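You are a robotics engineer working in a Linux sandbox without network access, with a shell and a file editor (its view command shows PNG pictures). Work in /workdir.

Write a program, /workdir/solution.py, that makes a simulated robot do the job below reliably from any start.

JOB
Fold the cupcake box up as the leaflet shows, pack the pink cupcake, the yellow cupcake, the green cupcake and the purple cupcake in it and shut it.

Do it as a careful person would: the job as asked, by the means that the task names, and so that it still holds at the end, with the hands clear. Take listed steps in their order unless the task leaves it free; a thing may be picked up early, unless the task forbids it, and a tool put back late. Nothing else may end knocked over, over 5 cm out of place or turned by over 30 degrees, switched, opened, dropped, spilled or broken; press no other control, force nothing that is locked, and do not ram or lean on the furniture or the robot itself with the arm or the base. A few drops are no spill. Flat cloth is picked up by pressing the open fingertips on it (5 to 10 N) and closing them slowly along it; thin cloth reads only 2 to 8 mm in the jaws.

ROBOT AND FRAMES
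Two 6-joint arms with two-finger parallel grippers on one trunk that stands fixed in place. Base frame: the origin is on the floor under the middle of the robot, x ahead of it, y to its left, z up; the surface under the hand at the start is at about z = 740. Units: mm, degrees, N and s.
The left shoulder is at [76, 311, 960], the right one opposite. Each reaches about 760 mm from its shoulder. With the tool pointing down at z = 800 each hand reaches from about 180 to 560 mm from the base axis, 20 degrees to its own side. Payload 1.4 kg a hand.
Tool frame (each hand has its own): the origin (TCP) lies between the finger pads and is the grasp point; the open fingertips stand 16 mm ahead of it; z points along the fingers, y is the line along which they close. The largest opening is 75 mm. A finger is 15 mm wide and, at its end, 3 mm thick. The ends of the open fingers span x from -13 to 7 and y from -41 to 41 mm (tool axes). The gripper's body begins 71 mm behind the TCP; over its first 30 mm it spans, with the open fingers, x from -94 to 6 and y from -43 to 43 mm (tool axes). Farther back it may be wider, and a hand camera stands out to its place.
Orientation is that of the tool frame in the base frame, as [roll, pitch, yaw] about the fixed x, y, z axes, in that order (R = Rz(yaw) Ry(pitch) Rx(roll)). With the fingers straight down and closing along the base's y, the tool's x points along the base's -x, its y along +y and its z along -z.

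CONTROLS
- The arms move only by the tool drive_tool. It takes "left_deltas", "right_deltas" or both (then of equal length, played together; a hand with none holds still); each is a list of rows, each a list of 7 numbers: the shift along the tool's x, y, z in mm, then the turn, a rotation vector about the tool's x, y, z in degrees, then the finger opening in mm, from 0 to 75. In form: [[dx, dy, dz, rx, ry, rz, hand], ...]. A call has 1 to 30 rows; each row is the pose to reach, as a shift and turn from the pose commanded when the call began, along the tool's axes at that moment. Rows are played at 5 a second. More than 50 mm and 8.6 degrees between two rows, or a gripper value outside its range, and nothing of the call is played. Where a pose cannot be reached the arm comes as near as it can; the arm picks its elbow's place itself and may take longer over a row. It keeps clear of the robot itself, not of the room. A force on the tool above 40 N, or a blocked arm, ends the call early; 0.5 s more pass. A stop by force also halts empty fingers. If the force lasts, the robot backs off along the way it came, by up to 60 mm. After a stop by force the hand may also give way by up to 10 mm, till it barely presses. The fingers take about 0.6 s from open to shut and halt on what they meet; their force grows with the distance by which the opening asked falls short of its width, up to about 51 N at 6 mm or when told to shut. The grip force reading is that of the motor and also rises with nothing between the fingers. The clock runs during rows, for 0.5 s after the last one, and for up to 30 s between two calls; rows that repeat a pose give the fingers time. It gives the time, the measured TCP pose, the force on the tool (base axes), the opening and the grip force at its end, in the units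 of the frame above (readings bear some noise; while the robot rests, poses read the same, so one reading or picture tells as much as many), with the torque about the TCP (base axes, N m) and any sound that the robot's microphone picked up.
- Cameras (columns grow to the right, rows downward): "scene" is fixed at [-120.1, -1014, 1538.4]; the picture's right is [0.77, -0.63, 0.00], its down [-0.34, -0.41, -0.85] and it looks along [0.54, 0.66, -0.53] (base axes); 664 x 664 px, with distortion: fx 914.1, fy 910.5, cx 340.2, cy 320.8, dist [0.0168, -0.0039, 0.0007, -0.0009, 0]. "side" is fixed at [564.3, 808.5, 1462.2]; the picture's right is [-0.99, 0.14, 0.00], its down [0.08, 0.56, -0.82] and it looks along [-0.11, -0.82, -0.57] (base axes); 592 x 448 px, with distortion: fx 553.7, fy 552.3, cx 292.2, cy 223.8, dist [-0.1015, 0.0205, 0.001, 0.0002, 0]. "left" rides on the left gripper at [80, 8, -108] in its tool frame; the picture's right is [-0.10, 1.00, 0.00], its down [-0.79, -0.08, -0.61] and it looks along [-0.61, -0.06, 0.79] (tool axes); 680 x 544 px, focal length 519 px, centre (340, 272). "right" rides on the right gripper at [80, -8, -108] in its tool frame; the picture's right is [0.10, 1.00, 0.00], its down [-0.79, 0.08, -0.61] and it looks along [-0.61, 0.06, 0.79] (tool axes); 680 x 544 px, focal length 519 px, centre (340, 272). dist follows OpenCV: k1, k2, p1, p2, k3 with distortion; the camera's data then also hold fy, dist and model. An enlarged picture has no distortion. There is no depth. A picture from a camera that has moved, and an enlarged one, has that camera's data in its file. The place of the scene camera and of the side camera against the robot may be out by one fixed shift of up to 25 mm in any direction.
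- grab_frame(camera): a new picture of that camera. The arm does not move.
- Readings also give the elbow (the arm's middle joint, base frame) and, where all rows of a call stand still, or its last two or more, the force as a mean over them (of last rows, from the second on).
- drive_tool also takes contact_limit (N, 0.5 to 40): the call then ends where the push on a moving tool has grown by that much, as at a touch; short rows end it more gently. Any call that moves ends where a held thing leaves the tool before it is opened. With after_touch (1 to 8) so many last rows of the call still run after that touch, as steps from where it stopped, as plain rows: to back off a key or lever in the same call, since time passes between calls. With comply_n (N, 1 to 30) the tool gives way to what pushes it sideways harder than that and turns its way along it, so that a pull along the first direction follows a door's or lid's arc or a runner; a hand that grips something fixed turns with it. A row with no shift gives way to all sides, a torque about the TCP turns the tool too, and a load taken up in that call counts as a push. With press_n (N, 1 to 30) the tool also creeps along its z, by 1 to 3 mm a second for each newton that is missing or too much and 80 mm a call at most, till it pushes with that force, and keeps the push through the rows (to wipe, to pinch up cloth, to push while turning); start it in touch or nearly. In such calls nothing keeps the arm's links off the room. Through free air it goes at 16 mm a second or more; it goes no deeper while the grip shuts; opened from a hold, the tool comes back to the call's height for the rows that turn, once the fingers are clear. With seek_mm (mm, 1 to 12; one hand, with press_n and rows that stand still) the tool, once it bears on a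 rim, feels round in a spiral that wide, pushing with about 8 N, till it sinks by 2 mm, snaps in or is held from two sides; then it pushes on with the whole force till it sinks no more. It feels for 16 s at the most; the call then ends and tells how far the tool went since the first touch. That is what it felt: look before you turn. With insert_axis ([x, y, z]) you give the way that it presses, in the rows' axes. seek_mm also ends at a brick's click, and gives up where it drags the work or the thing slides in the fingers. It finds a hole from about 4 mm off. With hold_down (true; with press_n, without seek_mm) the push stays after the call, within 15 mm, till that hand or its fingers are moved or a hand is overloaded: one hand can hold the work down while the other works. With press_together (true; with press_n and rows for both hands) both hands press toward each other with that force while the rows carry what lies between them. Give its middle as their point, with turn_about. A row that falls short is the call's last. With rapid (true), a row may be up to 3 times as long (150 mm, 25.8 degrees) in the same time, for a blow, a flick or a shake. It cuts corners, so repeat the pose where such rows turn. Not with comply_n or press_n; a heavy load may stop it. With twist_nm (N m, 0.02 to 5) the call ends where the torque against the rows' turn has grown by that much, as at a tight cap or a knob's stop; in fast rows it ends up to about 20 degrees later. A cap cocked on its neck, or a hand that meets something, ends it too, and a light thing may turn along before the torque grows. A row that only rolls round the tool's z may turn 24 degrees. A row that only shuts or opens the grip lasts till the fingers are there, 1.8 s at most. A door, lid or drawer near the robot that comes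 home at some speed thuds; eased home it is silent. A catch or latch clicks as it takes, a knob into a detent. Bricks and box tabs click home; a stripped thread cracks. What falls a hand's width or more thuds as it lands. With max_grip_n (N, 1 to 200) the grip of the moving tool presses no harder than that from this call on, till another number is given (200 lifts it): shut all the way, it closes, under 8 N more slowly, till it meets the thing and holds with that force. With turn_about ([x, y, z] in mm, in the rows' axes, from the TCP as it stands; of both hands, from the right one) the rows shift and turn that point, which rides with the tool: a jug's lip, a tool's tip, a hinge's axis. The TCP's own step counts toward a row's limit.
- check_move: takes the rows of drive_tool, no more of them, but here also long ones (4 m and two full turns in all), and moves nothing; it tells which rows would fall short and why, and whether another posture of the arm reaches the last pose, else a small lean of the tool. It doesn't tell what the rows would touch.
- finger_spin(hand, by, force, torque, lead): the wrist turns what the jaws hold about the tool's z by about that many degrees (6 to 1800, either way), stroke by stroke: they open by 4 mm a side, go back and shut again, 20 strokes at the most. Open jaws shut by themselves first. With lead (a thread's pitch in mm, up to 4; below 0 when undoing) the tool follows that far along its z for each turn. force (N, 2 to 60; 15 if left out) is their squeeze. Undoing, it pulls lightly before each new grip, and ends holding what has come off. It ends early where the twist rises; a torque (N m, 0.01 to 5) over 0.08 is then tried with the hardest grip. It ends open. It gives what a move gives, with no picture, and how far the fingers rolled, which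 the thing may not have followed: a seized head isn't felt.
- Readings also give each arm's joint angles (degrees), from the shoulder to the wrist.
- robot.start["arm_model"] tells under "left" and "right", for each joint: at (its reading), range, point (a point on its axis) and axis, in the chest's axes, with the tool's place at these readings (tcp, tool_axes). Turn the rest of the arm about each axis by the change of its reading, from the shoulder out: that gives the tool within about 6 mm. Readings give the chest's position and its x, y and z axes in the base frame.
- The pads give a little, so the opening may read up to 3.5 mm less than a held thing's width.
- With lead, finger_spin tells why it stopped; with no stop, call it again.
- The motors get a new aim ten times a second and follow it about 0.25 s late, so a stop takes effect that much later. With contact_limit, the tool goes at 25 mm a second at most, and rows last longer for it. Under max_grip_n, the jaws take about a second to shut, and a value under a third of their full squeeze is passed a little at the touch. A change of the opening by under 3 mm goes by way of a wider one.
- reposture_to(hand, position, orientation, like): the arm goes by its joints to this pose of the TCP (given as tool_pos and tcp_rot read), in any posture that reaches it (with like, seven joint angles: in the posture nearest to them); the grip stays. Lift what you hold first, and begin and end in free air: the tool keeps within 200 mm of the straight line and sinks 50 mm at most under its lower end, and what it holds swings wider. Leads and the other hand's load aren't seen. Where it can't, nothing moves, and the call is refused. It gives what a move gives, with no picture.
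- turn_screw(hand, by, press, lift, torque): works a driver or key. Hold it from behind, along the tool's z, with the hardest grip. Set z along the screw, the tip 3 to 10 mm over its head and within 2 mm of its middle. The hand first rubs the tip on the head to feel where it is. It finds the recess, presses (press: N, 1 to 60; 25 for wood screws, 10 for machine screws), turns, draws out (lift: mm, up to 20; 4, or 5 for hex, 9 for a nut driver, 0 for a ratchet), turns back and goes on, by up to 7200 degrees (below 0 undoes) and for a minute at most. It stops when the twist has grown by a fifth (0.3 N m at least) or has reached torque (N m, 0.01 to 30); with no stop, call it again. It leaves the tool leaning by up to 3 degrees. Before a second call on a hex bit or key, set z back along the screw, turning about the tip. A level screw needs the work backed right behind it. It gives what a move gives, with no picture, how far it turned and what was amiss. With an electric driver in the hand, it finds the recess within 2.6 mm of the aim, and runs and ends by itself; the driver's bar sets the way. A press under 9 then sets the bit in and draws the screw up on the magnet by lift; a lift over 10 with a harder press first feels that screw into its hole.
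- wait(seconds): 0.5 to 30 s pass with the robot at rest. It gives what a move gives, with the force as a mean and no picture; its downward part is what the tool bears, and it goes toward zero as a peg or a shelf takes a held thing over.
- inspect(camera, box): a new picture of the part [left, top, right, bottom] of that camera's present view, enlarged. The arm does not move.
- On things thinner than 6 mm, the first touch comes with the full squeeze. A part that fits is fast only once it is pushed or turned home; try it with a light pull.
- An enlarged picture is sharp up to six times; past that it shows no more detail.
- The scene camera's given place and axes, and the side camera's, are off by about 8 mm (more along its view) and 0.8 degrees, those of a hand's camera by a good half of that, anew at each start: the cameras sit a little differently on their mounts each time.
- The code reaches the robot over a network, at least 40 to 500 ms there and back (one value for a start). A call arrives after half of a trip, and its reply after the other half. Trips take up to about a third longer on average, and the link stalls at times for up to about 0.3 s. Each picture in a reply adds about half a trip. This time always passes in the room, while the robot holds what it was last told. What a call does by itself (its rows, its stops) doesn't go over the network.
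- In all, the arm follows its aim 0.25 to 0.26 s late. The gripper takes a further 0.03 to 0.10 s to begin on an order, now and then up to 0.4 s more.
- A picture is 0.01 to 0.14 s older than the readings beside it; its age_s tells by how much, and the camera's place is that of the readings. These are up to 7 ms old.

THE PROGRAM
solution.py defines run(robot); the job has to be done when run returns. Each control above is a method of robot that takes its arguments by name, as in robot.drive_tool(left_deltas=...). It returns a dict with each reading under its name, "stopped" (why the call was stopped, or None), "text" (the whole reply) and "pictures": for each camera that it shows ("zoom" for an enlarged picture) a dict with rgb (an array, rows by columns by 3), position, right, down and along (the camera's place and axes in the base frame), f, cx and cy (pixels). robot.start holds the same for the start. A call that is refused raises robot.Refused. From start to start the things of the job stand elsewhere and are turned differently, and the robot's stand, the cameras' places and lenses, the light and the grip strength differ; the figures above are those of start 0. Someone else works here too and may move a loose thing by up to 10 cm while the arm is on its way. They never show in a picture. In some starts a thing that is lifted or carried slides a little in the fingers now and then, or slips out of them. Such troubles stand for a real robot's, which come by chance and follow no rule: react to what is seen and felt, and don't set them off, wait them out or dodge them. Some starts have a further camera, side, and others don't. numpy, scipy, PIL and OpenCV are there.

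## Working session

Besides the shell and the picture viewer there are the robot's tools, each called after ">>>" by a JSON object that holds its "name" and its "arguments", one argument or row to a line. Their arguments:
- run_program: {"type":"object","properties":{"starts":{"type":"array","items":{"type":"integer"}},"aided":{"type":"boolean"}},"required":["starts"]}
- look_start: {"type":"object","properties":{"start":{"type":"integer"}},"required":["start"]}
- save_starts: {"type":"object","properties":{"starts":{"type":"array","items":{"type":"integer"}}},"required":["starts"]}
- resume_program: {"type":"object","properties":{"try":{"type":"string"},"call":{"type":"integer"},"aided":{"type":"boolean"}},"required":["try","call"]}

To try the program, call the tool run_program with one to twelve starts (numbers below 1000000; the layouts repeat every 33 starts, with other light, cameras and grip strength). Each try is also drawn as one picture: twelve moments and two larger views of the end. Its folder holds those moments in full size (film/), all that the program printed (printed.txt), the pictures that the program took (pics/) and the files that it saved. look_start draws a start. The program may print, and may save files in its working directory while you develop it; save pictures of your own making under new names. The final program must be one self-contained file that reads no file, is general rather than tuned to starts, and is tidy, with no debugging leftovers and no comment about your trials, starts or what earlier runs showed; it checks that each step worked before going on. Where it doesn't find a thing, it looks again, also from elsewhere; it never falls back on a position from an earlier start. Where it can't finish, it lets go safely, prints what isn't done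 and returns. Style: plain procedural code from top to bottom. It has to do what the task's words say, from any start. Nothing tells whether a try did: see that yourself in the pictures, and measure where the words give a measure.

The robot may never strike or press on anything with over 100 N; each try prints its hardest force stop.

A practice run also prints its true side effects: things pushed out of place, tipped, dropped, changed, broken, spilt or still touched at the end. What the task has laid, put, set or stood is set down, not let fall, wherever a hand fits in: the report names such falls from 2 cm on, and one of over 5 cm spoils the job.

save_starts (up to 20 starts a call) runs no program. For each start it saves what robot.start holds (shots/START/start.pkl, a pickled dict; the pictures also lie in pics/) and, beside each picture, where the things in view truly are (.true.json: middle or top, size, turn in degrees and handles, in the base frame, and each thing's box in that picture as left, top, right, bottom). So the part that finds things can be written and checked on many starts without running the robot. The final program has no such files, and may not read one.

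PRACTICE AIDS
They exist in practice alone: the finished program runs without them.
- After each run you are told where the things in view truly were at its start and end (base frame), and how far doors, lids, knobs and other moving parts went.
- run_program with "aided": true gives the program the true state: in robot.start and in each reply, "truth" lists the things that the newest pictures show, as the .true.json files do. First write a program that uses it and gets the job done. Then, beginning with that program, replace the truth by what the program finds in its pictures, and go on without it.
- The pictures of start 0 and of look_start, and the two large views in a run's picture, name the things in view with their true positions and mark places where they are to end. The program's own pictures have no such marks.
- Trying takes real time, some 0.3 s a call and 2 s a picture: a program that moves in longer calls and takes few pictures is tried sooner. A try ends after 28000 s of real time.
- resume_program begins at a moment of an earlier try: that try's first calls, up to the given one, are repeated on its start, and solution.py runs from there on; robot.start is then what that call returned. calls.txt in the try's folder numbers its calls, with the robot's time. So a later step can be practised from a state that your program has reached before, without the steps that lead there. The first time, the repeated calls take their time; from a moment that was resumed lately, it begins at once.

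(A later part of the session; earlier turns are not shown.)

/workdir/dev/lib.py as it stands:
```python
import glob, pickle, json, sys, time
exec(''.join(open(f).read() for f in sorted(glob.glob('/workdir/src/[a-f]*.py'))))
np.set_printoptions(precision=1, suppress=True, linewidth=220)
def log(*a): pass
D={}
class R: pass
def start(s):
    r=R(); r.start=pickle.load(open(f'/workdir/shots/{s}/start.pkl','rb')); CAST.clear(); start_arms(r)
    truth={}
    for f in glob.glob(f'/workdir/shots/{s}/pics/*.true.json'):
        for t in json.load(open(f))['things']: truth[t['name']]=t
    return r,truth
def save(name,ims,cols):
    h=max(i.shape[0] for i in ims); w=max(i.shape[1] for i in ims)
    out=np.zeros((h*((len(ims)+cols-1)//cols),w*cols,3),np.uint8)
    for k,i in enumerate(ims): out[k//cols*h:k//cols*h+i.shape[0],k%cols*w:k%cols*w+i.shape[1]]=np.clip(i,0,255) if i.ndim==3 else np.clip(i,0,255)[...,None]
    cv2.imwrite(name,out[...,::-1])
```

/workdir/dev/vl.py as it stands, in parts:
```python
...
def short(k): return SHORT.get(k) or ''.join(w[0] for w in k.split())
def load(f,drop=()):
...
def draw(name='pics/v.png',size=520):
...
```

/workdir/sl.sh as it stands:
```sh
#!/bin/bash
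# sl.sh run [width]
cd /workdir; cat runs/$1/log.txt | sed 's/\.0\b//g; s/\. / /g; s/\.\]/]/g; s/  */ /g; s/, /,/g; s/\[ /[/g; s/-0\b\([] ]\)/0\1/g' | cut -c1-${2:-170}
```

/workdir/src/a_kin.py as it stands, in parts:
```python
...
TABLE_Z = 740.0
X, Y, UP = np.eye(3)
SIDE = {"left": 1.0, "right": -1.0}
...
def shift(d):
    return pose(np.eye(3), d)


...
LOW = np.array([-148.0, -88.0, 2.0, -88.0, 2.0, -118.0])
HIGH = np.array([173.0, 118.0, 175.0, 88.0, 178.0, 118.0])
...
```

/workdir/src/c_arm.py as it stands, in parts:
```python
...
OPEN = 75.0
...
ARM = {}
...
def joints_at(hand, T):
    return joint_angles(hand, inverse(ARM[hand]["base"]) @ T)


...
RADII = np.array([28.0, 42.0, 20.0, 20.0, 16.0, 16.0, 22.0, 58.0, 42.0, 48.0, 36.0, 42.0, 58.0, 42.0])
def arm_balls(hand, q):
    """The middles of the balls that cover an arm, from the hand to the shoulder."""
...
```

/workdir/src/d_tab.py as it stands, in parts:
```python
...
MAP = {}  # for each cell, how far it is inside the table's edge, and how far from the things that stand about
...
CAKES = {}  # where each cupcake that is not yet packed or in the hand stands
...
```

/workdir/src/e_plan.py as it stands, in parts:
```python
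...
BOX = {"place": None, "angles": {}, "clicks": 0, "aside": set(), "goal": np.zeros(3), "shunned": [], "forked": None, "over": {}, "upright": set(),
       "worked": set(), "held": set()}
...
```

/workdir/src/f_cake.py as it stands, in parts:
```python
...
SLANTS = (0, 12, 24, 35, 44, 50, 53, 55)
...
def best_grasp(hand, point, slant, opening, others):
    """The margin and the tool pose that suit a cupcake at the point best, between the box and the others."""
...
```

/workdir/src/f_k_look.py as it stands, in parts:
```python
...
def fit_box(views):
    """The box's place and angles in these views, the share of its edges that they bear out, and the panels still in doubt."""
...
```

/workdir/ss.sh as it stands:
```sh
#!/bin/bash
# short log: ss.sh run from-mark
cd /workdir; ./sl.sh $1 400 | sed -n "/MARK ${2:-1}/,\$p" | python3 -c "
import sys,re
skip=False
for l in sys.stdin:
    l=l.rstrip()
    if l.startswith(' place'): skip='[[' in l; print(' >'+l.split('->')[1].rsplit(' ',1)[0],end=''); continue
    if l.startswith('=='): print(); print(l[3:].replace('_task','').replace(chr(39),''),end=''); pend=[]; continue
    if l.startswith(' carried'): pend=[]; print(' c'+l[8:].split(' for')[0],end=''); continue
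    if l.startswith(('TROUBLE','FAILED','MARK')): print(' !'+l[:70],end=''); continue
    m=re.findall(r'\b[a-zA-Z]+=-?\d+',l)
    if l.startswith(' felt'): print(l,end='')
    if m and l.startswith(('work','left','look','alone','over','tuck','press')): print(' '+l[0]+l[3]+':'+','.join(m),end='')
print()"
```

View /workdir/runs/088_start0/film.png

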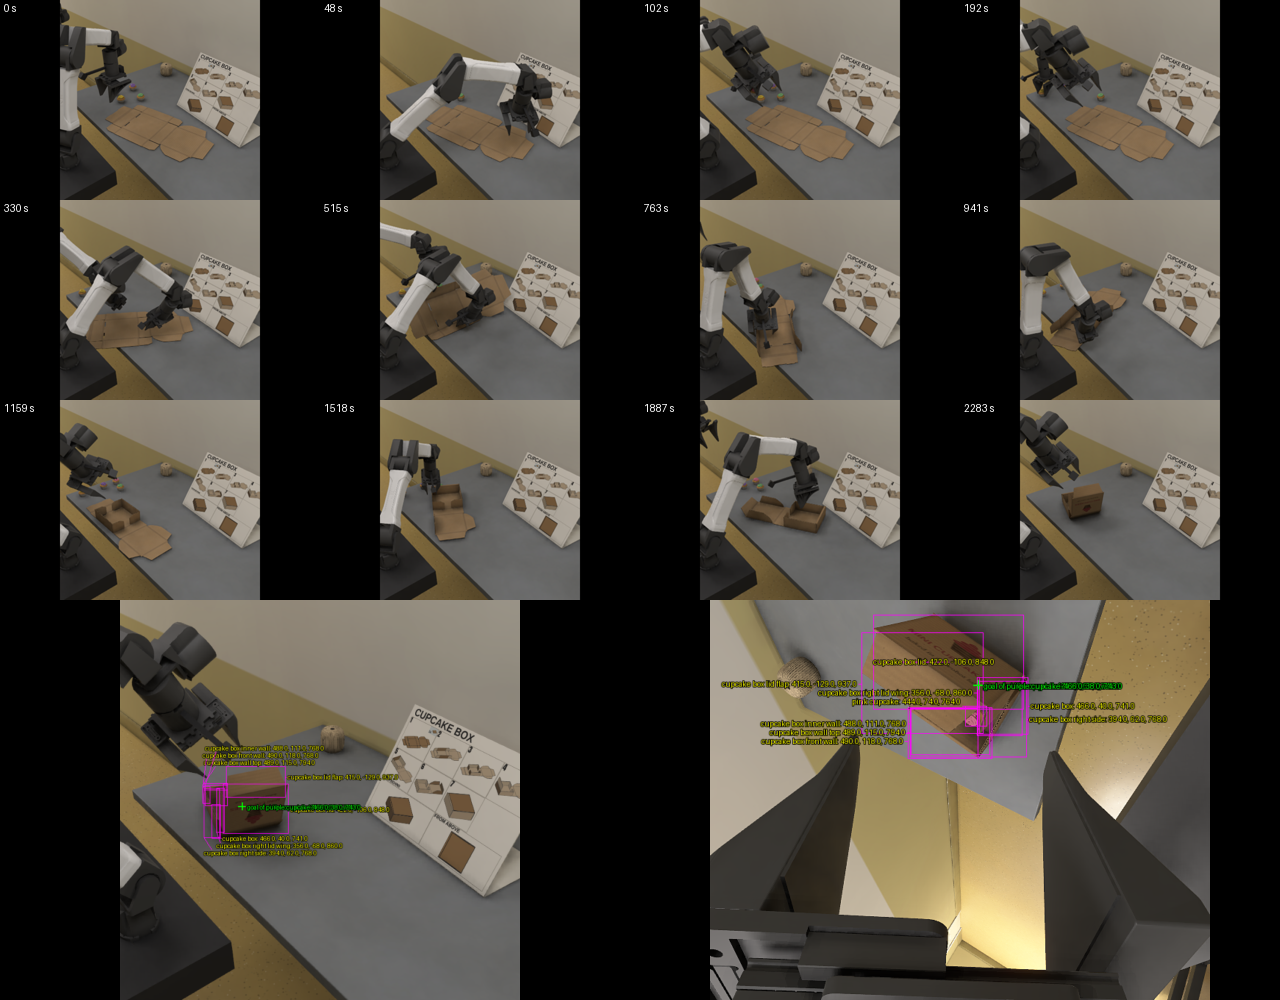

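```bash
cd /workdir && for s in 0 14 4; do echo "--- $s"; ./ss.sh 088_start$s 4 | cut -c1-230 | head -24; done; ./sl.sh 088_start4 170 | sed -n '/== raise/,$p' | head -24
```

```text
--- 0
 !MARK 4 call 482 t1331 {'drive_tool': (316,603),'grab_frame': (88,87),'
tilt (right wing,55) t1331 > [[480,0,-165]] c 1 [484 2 -165] wk:rw=51,L=0 lt:I=87,B=6,rw=27 lk:B=2
fold (right wing,104) t1413 > [] wk:rw=102 lt:rw=59
squeeze (right wing,172) t1444 > [[520,80,-210]] c 1 [524 74 -210] wk:rw=156 lt:rw=93
tilt (left wing,55) t1506 > [[480,-280,-375]] c 1 [492 -168 -324] c 1 [486 -275 -375] wk:lw=49 lt:rw=91,lw=26
fold (left wing,104) t1628 > [[480,-280,-375]] c 1 [489 -276 -374] wk:lw=102 lt:lw=59
squeeze (left wing,172) t1682 > [[480,-200,-345]] c 1 [490 -201 -345] wk:lw=160 lt:lw=95
tilt (flap,55) t1743 > [[560,-200,-330]] c 1 [564 -195 -329] wk:P=52,L=2 lt:P=28,L=-1
fold (flap,95) t1825 > [] wk:P=97 lt:P=49
raise (50,) t1854 > [[440,-40,-195]] c 1 [439 -32 -196] wk:L=5 lk:B=14,L=-1
bend () t1953 > [] wk:L=26 lt:L=10 lk:B=41 !MARK 5 call 729 t2014 {'drive_tool': (482,899),'grab_frame': (124,116)
shut () t2014 > [] !MARK 6 call 800 t2183 {'drive_tool': (525,964),'grab_frame': (142,132)
shut () t2183 > [] or:rbe=90,B=90,L=39 tk:P=88 ps:B=68,P=50,L=25 !FAILED shut the box the box is not to be seen !MARK end call 844 t2281 {'drive_tool': (545,1008),'grab_frame': (154,1
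--- 14
 !MARK 4 call 543 t1521 {'drive_tool': (352,668),'grab_frame': (103,115)
tilt (right wing,55) t1521 > [[400,40,210]] c 1 [407 31 210] wk:rw=51 lt:B=9,rw=27 lk:B=4
fold (right wing,104) t1595 > [] wk:L=-3,rw=101 lt:B=2,rw=58
squeeze (right wing,172) t1638 > [[520,80,150]] c 1 [529 80 150] wk:rw=160 lt:rw=96
tilt (left wing,55) t1703 > [[480,-40,75],[400,-200,-30]] c 1 [488 -35 75] c 1 [408 -197 -29] wk:lw=51 lt:rw=87,lw=27
fold (left wing,104) t1823 > [] wk:lw=101 lt:lw=58
squeeze (left wing,172) t1859 > [[360,-240,-15]] c 1 [368 -241 -15] wk:lw=155 lt:lw=93
squeeze (left wing,172) t1923 > [] wk:lw=163 lt:lw=98
tilt (flap,55) t1966 > [[520,-160,30]] c 1 [529 -156 30] wk:P=53 lt:P=28
fold (flap,95) t2042 > [] wk:P=95 lt:P=48
raise (50,) t2072 > [[320,-40,0]] c 1 [320 -37 0] wk:L=8 lt:ls=90 lk:B=13,lbe=86,L=-1
bend () t2158 > [[360,-40,0]] c 1 [357 -42 0] wk:lbe=90,L=24 lt:B=41 lk:L=9 !MARK 5 call 795 t2243 {'drive_tool': (518,975),'grab_frame': (141,148)
shut () t2243 > [[360,80,-150]] c 1 [365 92 -149] !MARK 6 call 883 t2463 {'drive_tool': (574,1062),'grab_frame': (161,165
shut () t2463 > [] or:B=90,F=90,L=39 tk:B=12,L=9,rw=95,lw=85 !FAILED shut the box the box is not to be seen !MARK end call 930 t2582 {'drive_tool': (597,1121),'grab_frame': (173,1
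--- 4
 !MARK 4 call 485 t1366 {'drive_tool': (315,606),'grab_frame': (90,86),'
tilt (right wing,55) t1366 > [[480,0,195]] c 1 [489 -1 196] wk:rw=52 lt:B=2,rw=28 lk:B=0
fold (right wing,104) t1440 > [] !TROUBLE an arm was held up: stopped in row 6 (right hand): the force o
fold (right wing,104) t1468 > [[520,40,180]] c 1 [527 37 180] wk:rw=98 lt:rw=57
squeeze (right wing,172) t1520 > [[520,0,120],[560,-40,45]] c 1 [527 -2 120] c 1 [563 -35 45] wk:rw=156 lt:rw=93
tilt (left wing,55) t1605 > [[480,-280,-15]] c 1 [488 -278 -14] wk:lw=49 lt:lw=26
fold (left wing,104) t1686 > [[480,-280,-15]] c 1 [489 -277 -14] wk:lw=98 lt:lw=59
squeeze (left wing,172) t1739 > [[600,-160,120]] c 1 [604 -164 119] wk:lw=161 lt:lw=96
tilt (flap,55) t1815 > [[600,-200,30]] c 1 [607 -195 30] wk:I=90,L=5,P=51 lt:T=90,L=0,P=27
fold (flap,95) t1901 > [] wk:P=93 lt:P=47
raise (50,) t1932 > [[480,-80,15]] c 1 [490 -82 15] wk:rs=89,L=37 lt:rbe=76 lk:L=10
raise (50,) t2008 > False !TROUBLE there is no room to work on the box
raise (50,) t2008 > False !TROUBLE there is no room to work on the box
raise (50,) t2008 > False !TROUBLE there is no room to work on the box
raise (50,) t2008 > False !TROUBLE there is no room to work on the box !FAILED fold the lid's wings and flap it did not work in 5 tries !MARK end call 741 t2008 {'drive_tool': (471,883),'grab_frame': (136,12
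== raise_task (50,) t1932
 place [612 -200 30] -> [[480,-80,15]] 12.9s
 way right [12] margin 11
near t1953 r [-73 35 39] e [3 0 4] F [-1 1 -1] w40 
take t1955 r [-77 37 38] e [2 0 3] F [2 0 -1] w2 box(626,-190,742,32 t0) 
work t1958 r [-79 39 38] e [6 -3 3] F [-1 0 -2] w2 box(499,-77,743,17 t1) 
left t1960 r [-83 43 80] e [1 -4 -5] F [0 0 0] w40 box(499,-77,742,17 t0) 
look n55 c709 t1968 
 carried 1 [490 -82 15] for [480 -80 15]
 way left [4,76] margin 5
hold t1981 r [25 -7 5] e [1 2 -3] F [-3 2 -14] w0 box(499,-77,741,17 t0) 
near t1986 l [-67 244 29] e [1 0 1] F [0 -1 -1] w31 
take t1987 l [-70 244 29] e [-2 0 1] F [1 -1 -5] w2 
work t1991 l [-73 176 131] e [-1 12 -11] F [2 -6 5] w2 r [25 -7 8] e [1 3 0] F [-1 4 -16] w0 box(499,-76,746,16 t3) rs=89 L=37 
left t1998 l [-65 241 129] e [-1 1 -3] F [0 0 0] w30 box(498,-77,741,17 t0) rbe=76 
look n56 c725 t2008 L=10 
== raise_task (50,) t2008
 place [490 -82 15] -> False 8.4s
TROUBLE there is no room to work on the box
state t2008 l [-40 455 267] e [0 0 -3] F [-1 0 1] w75 r [-275 -203 265] e [-1 1 -3] F [0 -2 0] w75 
look n57 c729 t2008 
== raise_task (50,) t2008
 place [490 -81 15] -> False 8.9s
TROUBLE there is no room to work on the box
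```

```bash
cd /workdir && cat > dev/hist.py <<'E'
import pickle,glob,sys,re
N={'rw':'right lid wing','lw':'left lid wing','rbe':'right back ear','lbe':'left back ear','rfe':'right front ear','lfe':'left front ear','rs':'right side','ls':'left side','P':'lid flap','B':'back wall','L':'lid','F':'front wall'}
for run in sys.argv[2:]:
    log=open('/workdir/runs/%s/log.txt'%run).read().split('\n'); last='';tag={};prev=''
    for l in log:
        if l.startswith('=='): last=l.split()[1][:4]; 
        m=re.match(r'look n(\d+)',l)
        if m: tag[int(m[1])]=last; prev=int(m[1])
        if l.startswith('   carried'): tag[prev]='c'
    for k in sys.argv[1].split(','):
        out='';old=None
        for f in sorted(glob.glob('/workdir/runs/%s/look*.pkl'%run)):
            n=int(f[-7:-4]); v=pickle.load(open(f,'rb'))['TH'].get(N[k],{}).get('now',0)
            if v>70 and (old is None or abs(v-old)>=1.0): out+=' %s%d:%.0f'%(tag.get(n,'?'),n,v); old=v
        print(run[4:],k,out)
E
python dev/hist.py rw,lw,rbe,lbe 088_start0 088_start14 088_start4 088_start2 088_start3 088_start5 088_start11; for s in 0 14 2 3 5 11; do ./sl.sh 088_start$s 100 | sed -n '/== raise/,/== bend/p' | grep "^take" | tail -1; done
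```

```text
start0 rw  sque41:93 tilt44:90 rais53:87 ?64:85
start0 lw  sque48:95
start0 rbe  ear_29:87 fold39:86 rais53:87
start0 lbe  ear_26:90 roll35:89 bend54:90
start14 rw  sque46:96 tilt49:87 ?71:95
start14 lw  sque52:93 sque53:98 ?71:85
start14 rbe  ear_35:90
start14 lbe  ear_33:89 tilt37:83 rais58:86 bend60:89
start4 rw  sque45:93
start4 lw  sque51:96 rais56:95
start4 rbe  ear_26:89 tilt33:72 roll35:73 rais56:76
start4 lbe  ear_28:90 roll35:89
start2 rw  sque50:92 sque51:95
start2 lw  sque57:95
start2 rbe  ear_39:90 tilt42:85 rais62:87 bend63:90
start2 lbe  ear_35:87 c53:86 rais62:87 shut75:90
start3 rw  sque45:92 sque46:97
start3 lw  sque39:95 rais52:94
start3 rbe  ear_28:91 roll33:90
start3 lbe  ear_26:89 fold37:88 bend53:89
start5 rw  sque54:98
start5 lw  sque48:94
start5 rbe  ear_32:86 ear_33:91 c56:90
start5 lbe  ear_28:86 ear_30:92 roll41:90
start11 rw  sque45:94
start11 lw  sque40:95 rais50:92
start11 rbe  ear_30:91 tilt37:90
start11 lbe  ear_24:88 roll34:87 rais50:88 shut64:90
take t1934 r [77 239 32] e [1 1 1] F [-1 -1 0] w2 box(443,-34,741,165 t0) rw=88 
take t2138 l [67 246 34] e [-2 1 0] F [1 -1 0] w2 box(321,-41,741,-1 t0) 
take t2256 l [-73 243 33] e [-1 2 1] F [0 -2 -1] w2 box(406,-117,741,-14 t0) 
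take t1931 l [-71 241 32] e [-1 0 0] F [0 -2 0] w2 
take t2011 l [-71 237 29] e [-6 -4 -7] F [-1 -1 -1] w2 
take t1699 l [-78 240 28] e [-2 1 -2] F [0 -3 -3] w2 lw=92 
```

```bash
cd /workdir && cat > dev/v6.py <<'E'
src=open('/workdir/dev/vl.py').read().split("if __name__")[0]; exec(src)
# v6 RUN n first_view [truth]
views,place,angles,b=load('/workdir/runs/%s/look%03d.pkl'%(sys.argv[1],int(sys.argv[2])))
k=int(sys.argv[3]); views=views[k:k+len({v['camera'] for v in views})]
if len(sys.argv)>4: BOX['place']=place; BOX['angles'].update(angles)
p,a,q,u=fit_box(views); print(p-place,'q%.2f'%q,u,{short(k):(round(a[k]),round(v)) for k,v in angles.items() if abs(a[k]-v)>3}); draw(size=400)
E
python dev/v6.py 088_start0 64 0; python dev/v6.py 088_start0 64 8 t; ./sl.sh 088_start16 180 | sed -n '/aside purple/,$p' | head -30
```

```text
[  -4.8   -4.8 -359.8] q0.52 [] {'rbe': (84, 88), 'B': (97, 45), 'ls': (95, 91), 'lbe': (86, 90), 'P': (89, 50), 'L': (82, 20)}
[-0.9  3.8 -0. ] q0.83 [] {'P': (54, 50)}
aside purple [692.8 -5.6 740 ] [560 120 740]
 transfer purple [692.8 -5.6 740 ] [560 120 740] right 50 margin -1
 ODD ['stopped in row 24 (right hand): the arm was blocked; the commanded pose is now the measured one']
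TROUBLE an arm was held up: stopped in row 24 (right hand): the arm was blocked; the commanded pose is now the measured one
state t197 l [-409 221 268] e [0 0 0] F [0 0 1] w75 r [27 342 77] e [0 0 0] F [1 3 0] w75 
look n8 c95 t205 
aside purple [692.8 -5.6 740 ] [560 120 740]
 transfer purple [692.8 -5.6 740 ] [560 120 740] right 50 margin -1
 miss None
 ODD ['stopped in row 1 (right hand): the arm was blocked (hand on something outside); the commanded pose is now the measured one']
TROUBLE an arm was held up: stopped in row 1 (right hand): the arm was blocked (hand on something outside); the commanded pose is now the measured one
state t220 l [-409 221 268] e [0 0 0] F [1 1 0] w75 r [31 412 56] e [0 0 0] F [0 4 -1] w75 
look n10 c109 t233 
aside purple [692.8 -5.6 740 ] [560 120 740]
 transfer purple [692.8 -5.6 740 ] [560 120 740] right 50 margin -1
 miss [0.9 -1.9 0 ]
at t249 r [31 396 2] e [-2 -25 -13] F [2 4 -12] w75 
grip t256 r [32 404 5] e [-1 -17 -10] F [1 5 -8] w0 
 spotted [693.3 -4.5 740 ]
TROUBLE the purple cupcake is not in the hand
state t266 l [-504 290 371] e [-1 -2 2] F [-1 -1 0] w75 r [167 -47 383] e [5 19 10] F [0 -1 -1] w75 box(332,-206,741,-57 t0) 
look n12 c128 t272 
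aside purple [693.3 -4.5 740 ] [560 120 740]
 transfer purple [693.3 -4.5 740 ] [560 120 740] right 50 margin -3
 miss [1.1 -2.3 0 ]
at t288 r [27 289 -28] e [-1 -26 -43] F [0 -5 -3] w75 box(433,-148,742,-57 t0) pu(740,20,761 t0) 
grip t295 r [37 305 9] e [4 -8 -7] F [-1 -1 -6] w0 box(434,-147,742,-56 t0) 
 spotted [726.9 13.5 740 ]
TROUBLE the purple cupcake is not in the hand
state t305 l [-504 196 370] e [1 -2 1] F [0 -1 0] w75 r [159 -153 383] e [6 19 10] F [0 -1 -1] w75 box(421,-154,742,-56 t0) 
```

View /workdir/pics/v.png

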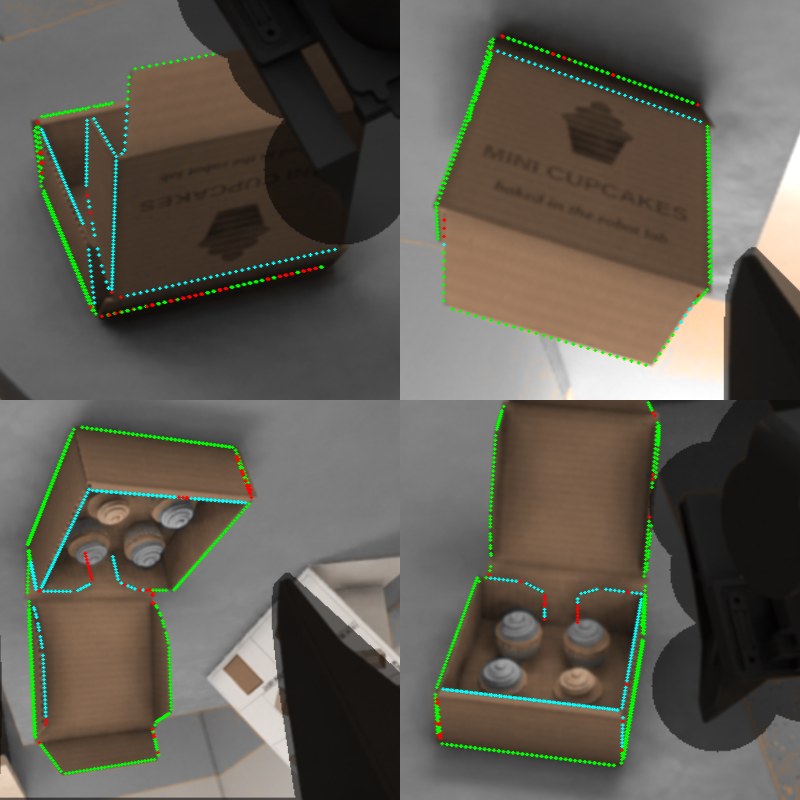

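```bash
cd /workdir && ls runs/088_start16/film | tr '\n' ' '; python - <<'E'
exec(open('/workdir/dev/vl.py').read().split("if __name__")[0])
for n in (8,9,10,11,12):
    f=glob.glob('runs/088_start16/*0%02d.pkl'%n)[0]; d=pickle.load(open(f,'rb'))
    for c,p,r in d['pics'][:1]: print(n,c,r['right']['time'],r['right']['right_joint angles'],r['right']['right_tool_pos'],r['right']['right_tcp_rot'])
d=pickle.load(open('runs/088_start16/look008.pkl','rb')); ARM.update(d['ARM']); MAP.update(pickle.load(open('runs/088_start16/ck_0.pkl','rb'))['MAP']); BOX.update(d['BOX']); CAKES.update(d['CAKES'])
others=[s for c,s in CAKES.items() if c!='purple']
for hand in SIDE:
  for sl in SLANTS[3:]:
    m,T=best_grasp(hand,CAKES['purple'],sl,OPEN,others); q=joints_at(hand,T); print(hand,sl,'%.0f'%m,q,joints_at(hand,shift(UP*60)@T),(arm_balls(hand,q)[:,2]-RADII-TABLE_Z).round()[:11]) if m>-25 else None
print(LOW,HIGH)
E
grep -n "" runs/088_start16/calls.txt | sed -n '84,92p' | cut -c1-200
```

```text
00_0s.png 01_16s.png 02_37s.png 03_65s.png 04_81s.png 05_103s.png 06_129s.png 07_152s.png 08_179s.png 09_246s.png 10_284s.png 11_321s.png 8 scene 204.8 [1.1, -25.1, 0.0, 102.8, 78.8, 84.8, -107.0] [304.0, -322.0, 1091.5] [-156.1, -2.1, -71.2]
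9 right 218.5 [25.6, 80.2, 0.0, 26.6, 23.8, 89.7, 3.7] [676.8, -0.3, 801.0] [175.4, 49.1, -160.1]
10 scene 233.1 [0.6, -26.6, 0.0, 102.9, 78.5, 83.8, -107.2] [301.5, -321.4, 1097.5] [-154.2, -1.9, -71.2]
11 right 246.3 [25.3, 80.5, 0.0, 27.6, 25.6, 89.5, 3.8] [668.3, -7.0, 786.2] [175.6, 46.1, -160.1]
12 scene 272.3 [4.7, -14.3, 0.0, 90.4, 87.4, 88.4, -104.0] [319.3, -316.8, 1104.8] [-163.6, -2.5, -71.4]
left 35 -6 [ 20.6  87.1  13.8  84.2  54.8 -98.4] [ 20.5  82.2  13.8  89.2  54.8 -98.5] [ 28.  88. 103. 103.  63.  63.  29. 111. 130. 198. 228.]
left 44 -6 [  18.3   87.9   13.8   87.5   46.2 -102.7] [  18.2   83.    13.8   92.4   46.2 -102.8] [ 11.  87. 110. 110.  61.  61.  32. 102. 124. 192. 222.]
left 50 -6 [  17.1   88.8   13.8   90.    40.6 -106. ] [  17.    84.    13.8   94.8   40.6 -106.1] [ -2.  84. 111. 111.  57.  57.  31.  92. 116. 183. 215.]
left 53 -4 [27.5 83.4 31.1 13.2 97.7  6.5] [27.4 78.1 28.2 21.4 97.6  6.5] [ -4.  85. 114. 115.  58.  59.  34. 130. 116. 153. 207.]
left 55 -3 [ 21.5  88.   22.6  17.4  68.7 -15.1] [ 21.5  84.2  16.7  27.1  68.7 -15.1] [-11.  82. 113. 114.  55.  56.  33. 125. 111. 149. 197.]
right 35 -6 [  19.8   87.3   13.8   88.4   55.3 -105.6] [  19.8   82.5   13.8   93.3   55.3 -105.6] [ 27.  88. 103. 102.  63.  62.  28. 107. 129. 197. 226.]
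right 44 -6 [ 32.7  87.8  13.8  88.4 132.3 103.7] [ 32.6  82.9  13.8  93.2 132.3 103.6] [ 13.  88. 108. 109.  61.  62.  31. 103. 125. 192. 223.]
right 50 -1 [25.5 84.1 27.7 18.8 91.8  2.5] [25.5 81.3 19.7 29.6 91.7  2.4] [  4.  88. 115. 114.  62.  61.  35. 134. 122. 162. 212.]
right 53 -6 [ 34.7  89.   13.8  80.4 142.1  93.4] [ 34.6  83.9  13.8  85.4 142.1  93.3] [ -7.  82. 110. 111.  55.  56.  31.  95. 113. 181. 214.]
right 55 -6 [ 35.1  89.3  13.8  80.8 144.1  94.2] [ 35.   84.3  13.8  85.8 144.1  94.1] [-11.  80. 110. 111.  54.  54.  30.  92. 110. 178. 212.]
[-148.  -88.    2.  -88.    2. -118.] [173. 118. 175.  88. 178. 118.]
84:84 184.3 s inspect
85:85 184.6 s grab_frame
86:86 184.9 s grab_frame
87:87 185.2 s inspect
88:88 196.9 s drive_tool
89:89 198.4 s drive_tool
90:90 200.1 s drive_tool
91:91 204.8 s drive_tool
92:92 205.0 s inspect
```

```bash
cd /workdir && for s in 4 5; do ./sl.sh 088_start$s 165 | grep -B7 -A2 "^TROUBLE an arm" | grep -v "ODD\|^TROUBLE\|carried"; done; grep -h "best gap" runs/088*/log.txt | sort | uniq -c | sort -k4,4n | head -20 | tr '\n' ';'; echo; grep -h "fit q" runs/088_start{2,3,5,11,4}/log.txt | cut -c1-70 | sed 's/moved//' | tr -s ' ' | tr '\n' ';'
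```

```text
left t664 r [-83 -55 80] e [1 -1 -1] F [1 1 0] w40 box(491,-195,741,-44 t0) ls=82 
look n20 c250 t668 
 way right [0] margin 13
near t684 r [-58 -3 1] e [-4 -4 -4] F [0 -1 -14] w74 
work t690 r [-32 -4 15] e [-3 -4 6] F [1 0 -20] w28 lfe=-18 ls=145 lbe=-18 
state t702 l [-516 175 368] e [0 0 0] F [1 0 0] w75 r [-55 0 14] e [0 0 0] F [0 -1 -1] w34 box(504,-210,741,-43 t0) lfe=-14 ls=109 lbe=-15 
look n21 c264 t710 box(515,-223,741,-41 t0) ls=89 
--
work t1416 l [7 -82 117] e [-1 0 5] F [0 0 -3] w8 r [64 230 4] e [-2 6 -3] F [-6 4 -21] w0 box(469,-6,803,-164 t54) rw=52 
left t1430 l [-23 -81 79] e [-1 0 -2] F [1 -1 1] w40 box(495,2,742,-163 t0) B=2 rw=28 
look n39 c513 t1440 B=0 
== fold_task ('right wing',104) t1440
 place [488 -3 196] -> [] 0.3s
 way right [7] margin 14
state t1456 l [108 -399 274] e [0 0 0] F [0 0 1] w75 r [108 232 15] e [0 0 0] F [-1 1 -1] w30 
look n40 c525 t1468 
left t623 l [-89 -44 80] e [-1 -2 -4] F [0 2 1] w40 box(374,-43,741,-104 t0) ls=86 
look n21 c258 t627 
 way left [4] margin 12
near t640 l [-59 -4 1] e [-1 -7 -5] F [0 0 -18] w75 
work t646 l [-34 -1 13] e [0 -3 4] F [1 1 -19] w28 box(374,-44,741,-104 t0) ls=147 lbe=-25 lfe=-24 
state t658 l [-63 -1 11] e [0 0 0] F [0 -2 -2] w32 r [255 -42 343] e [0 0 0] F [1 0 0] w75 box(370,-64,741,-102 t0) ls=107 lbe=-15 lfe=-15 
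look n22 c272 t666 box(365,-75,741,-99 t0) B=4 ls=89 

 fit q0.85 ['flap'] 5;
```

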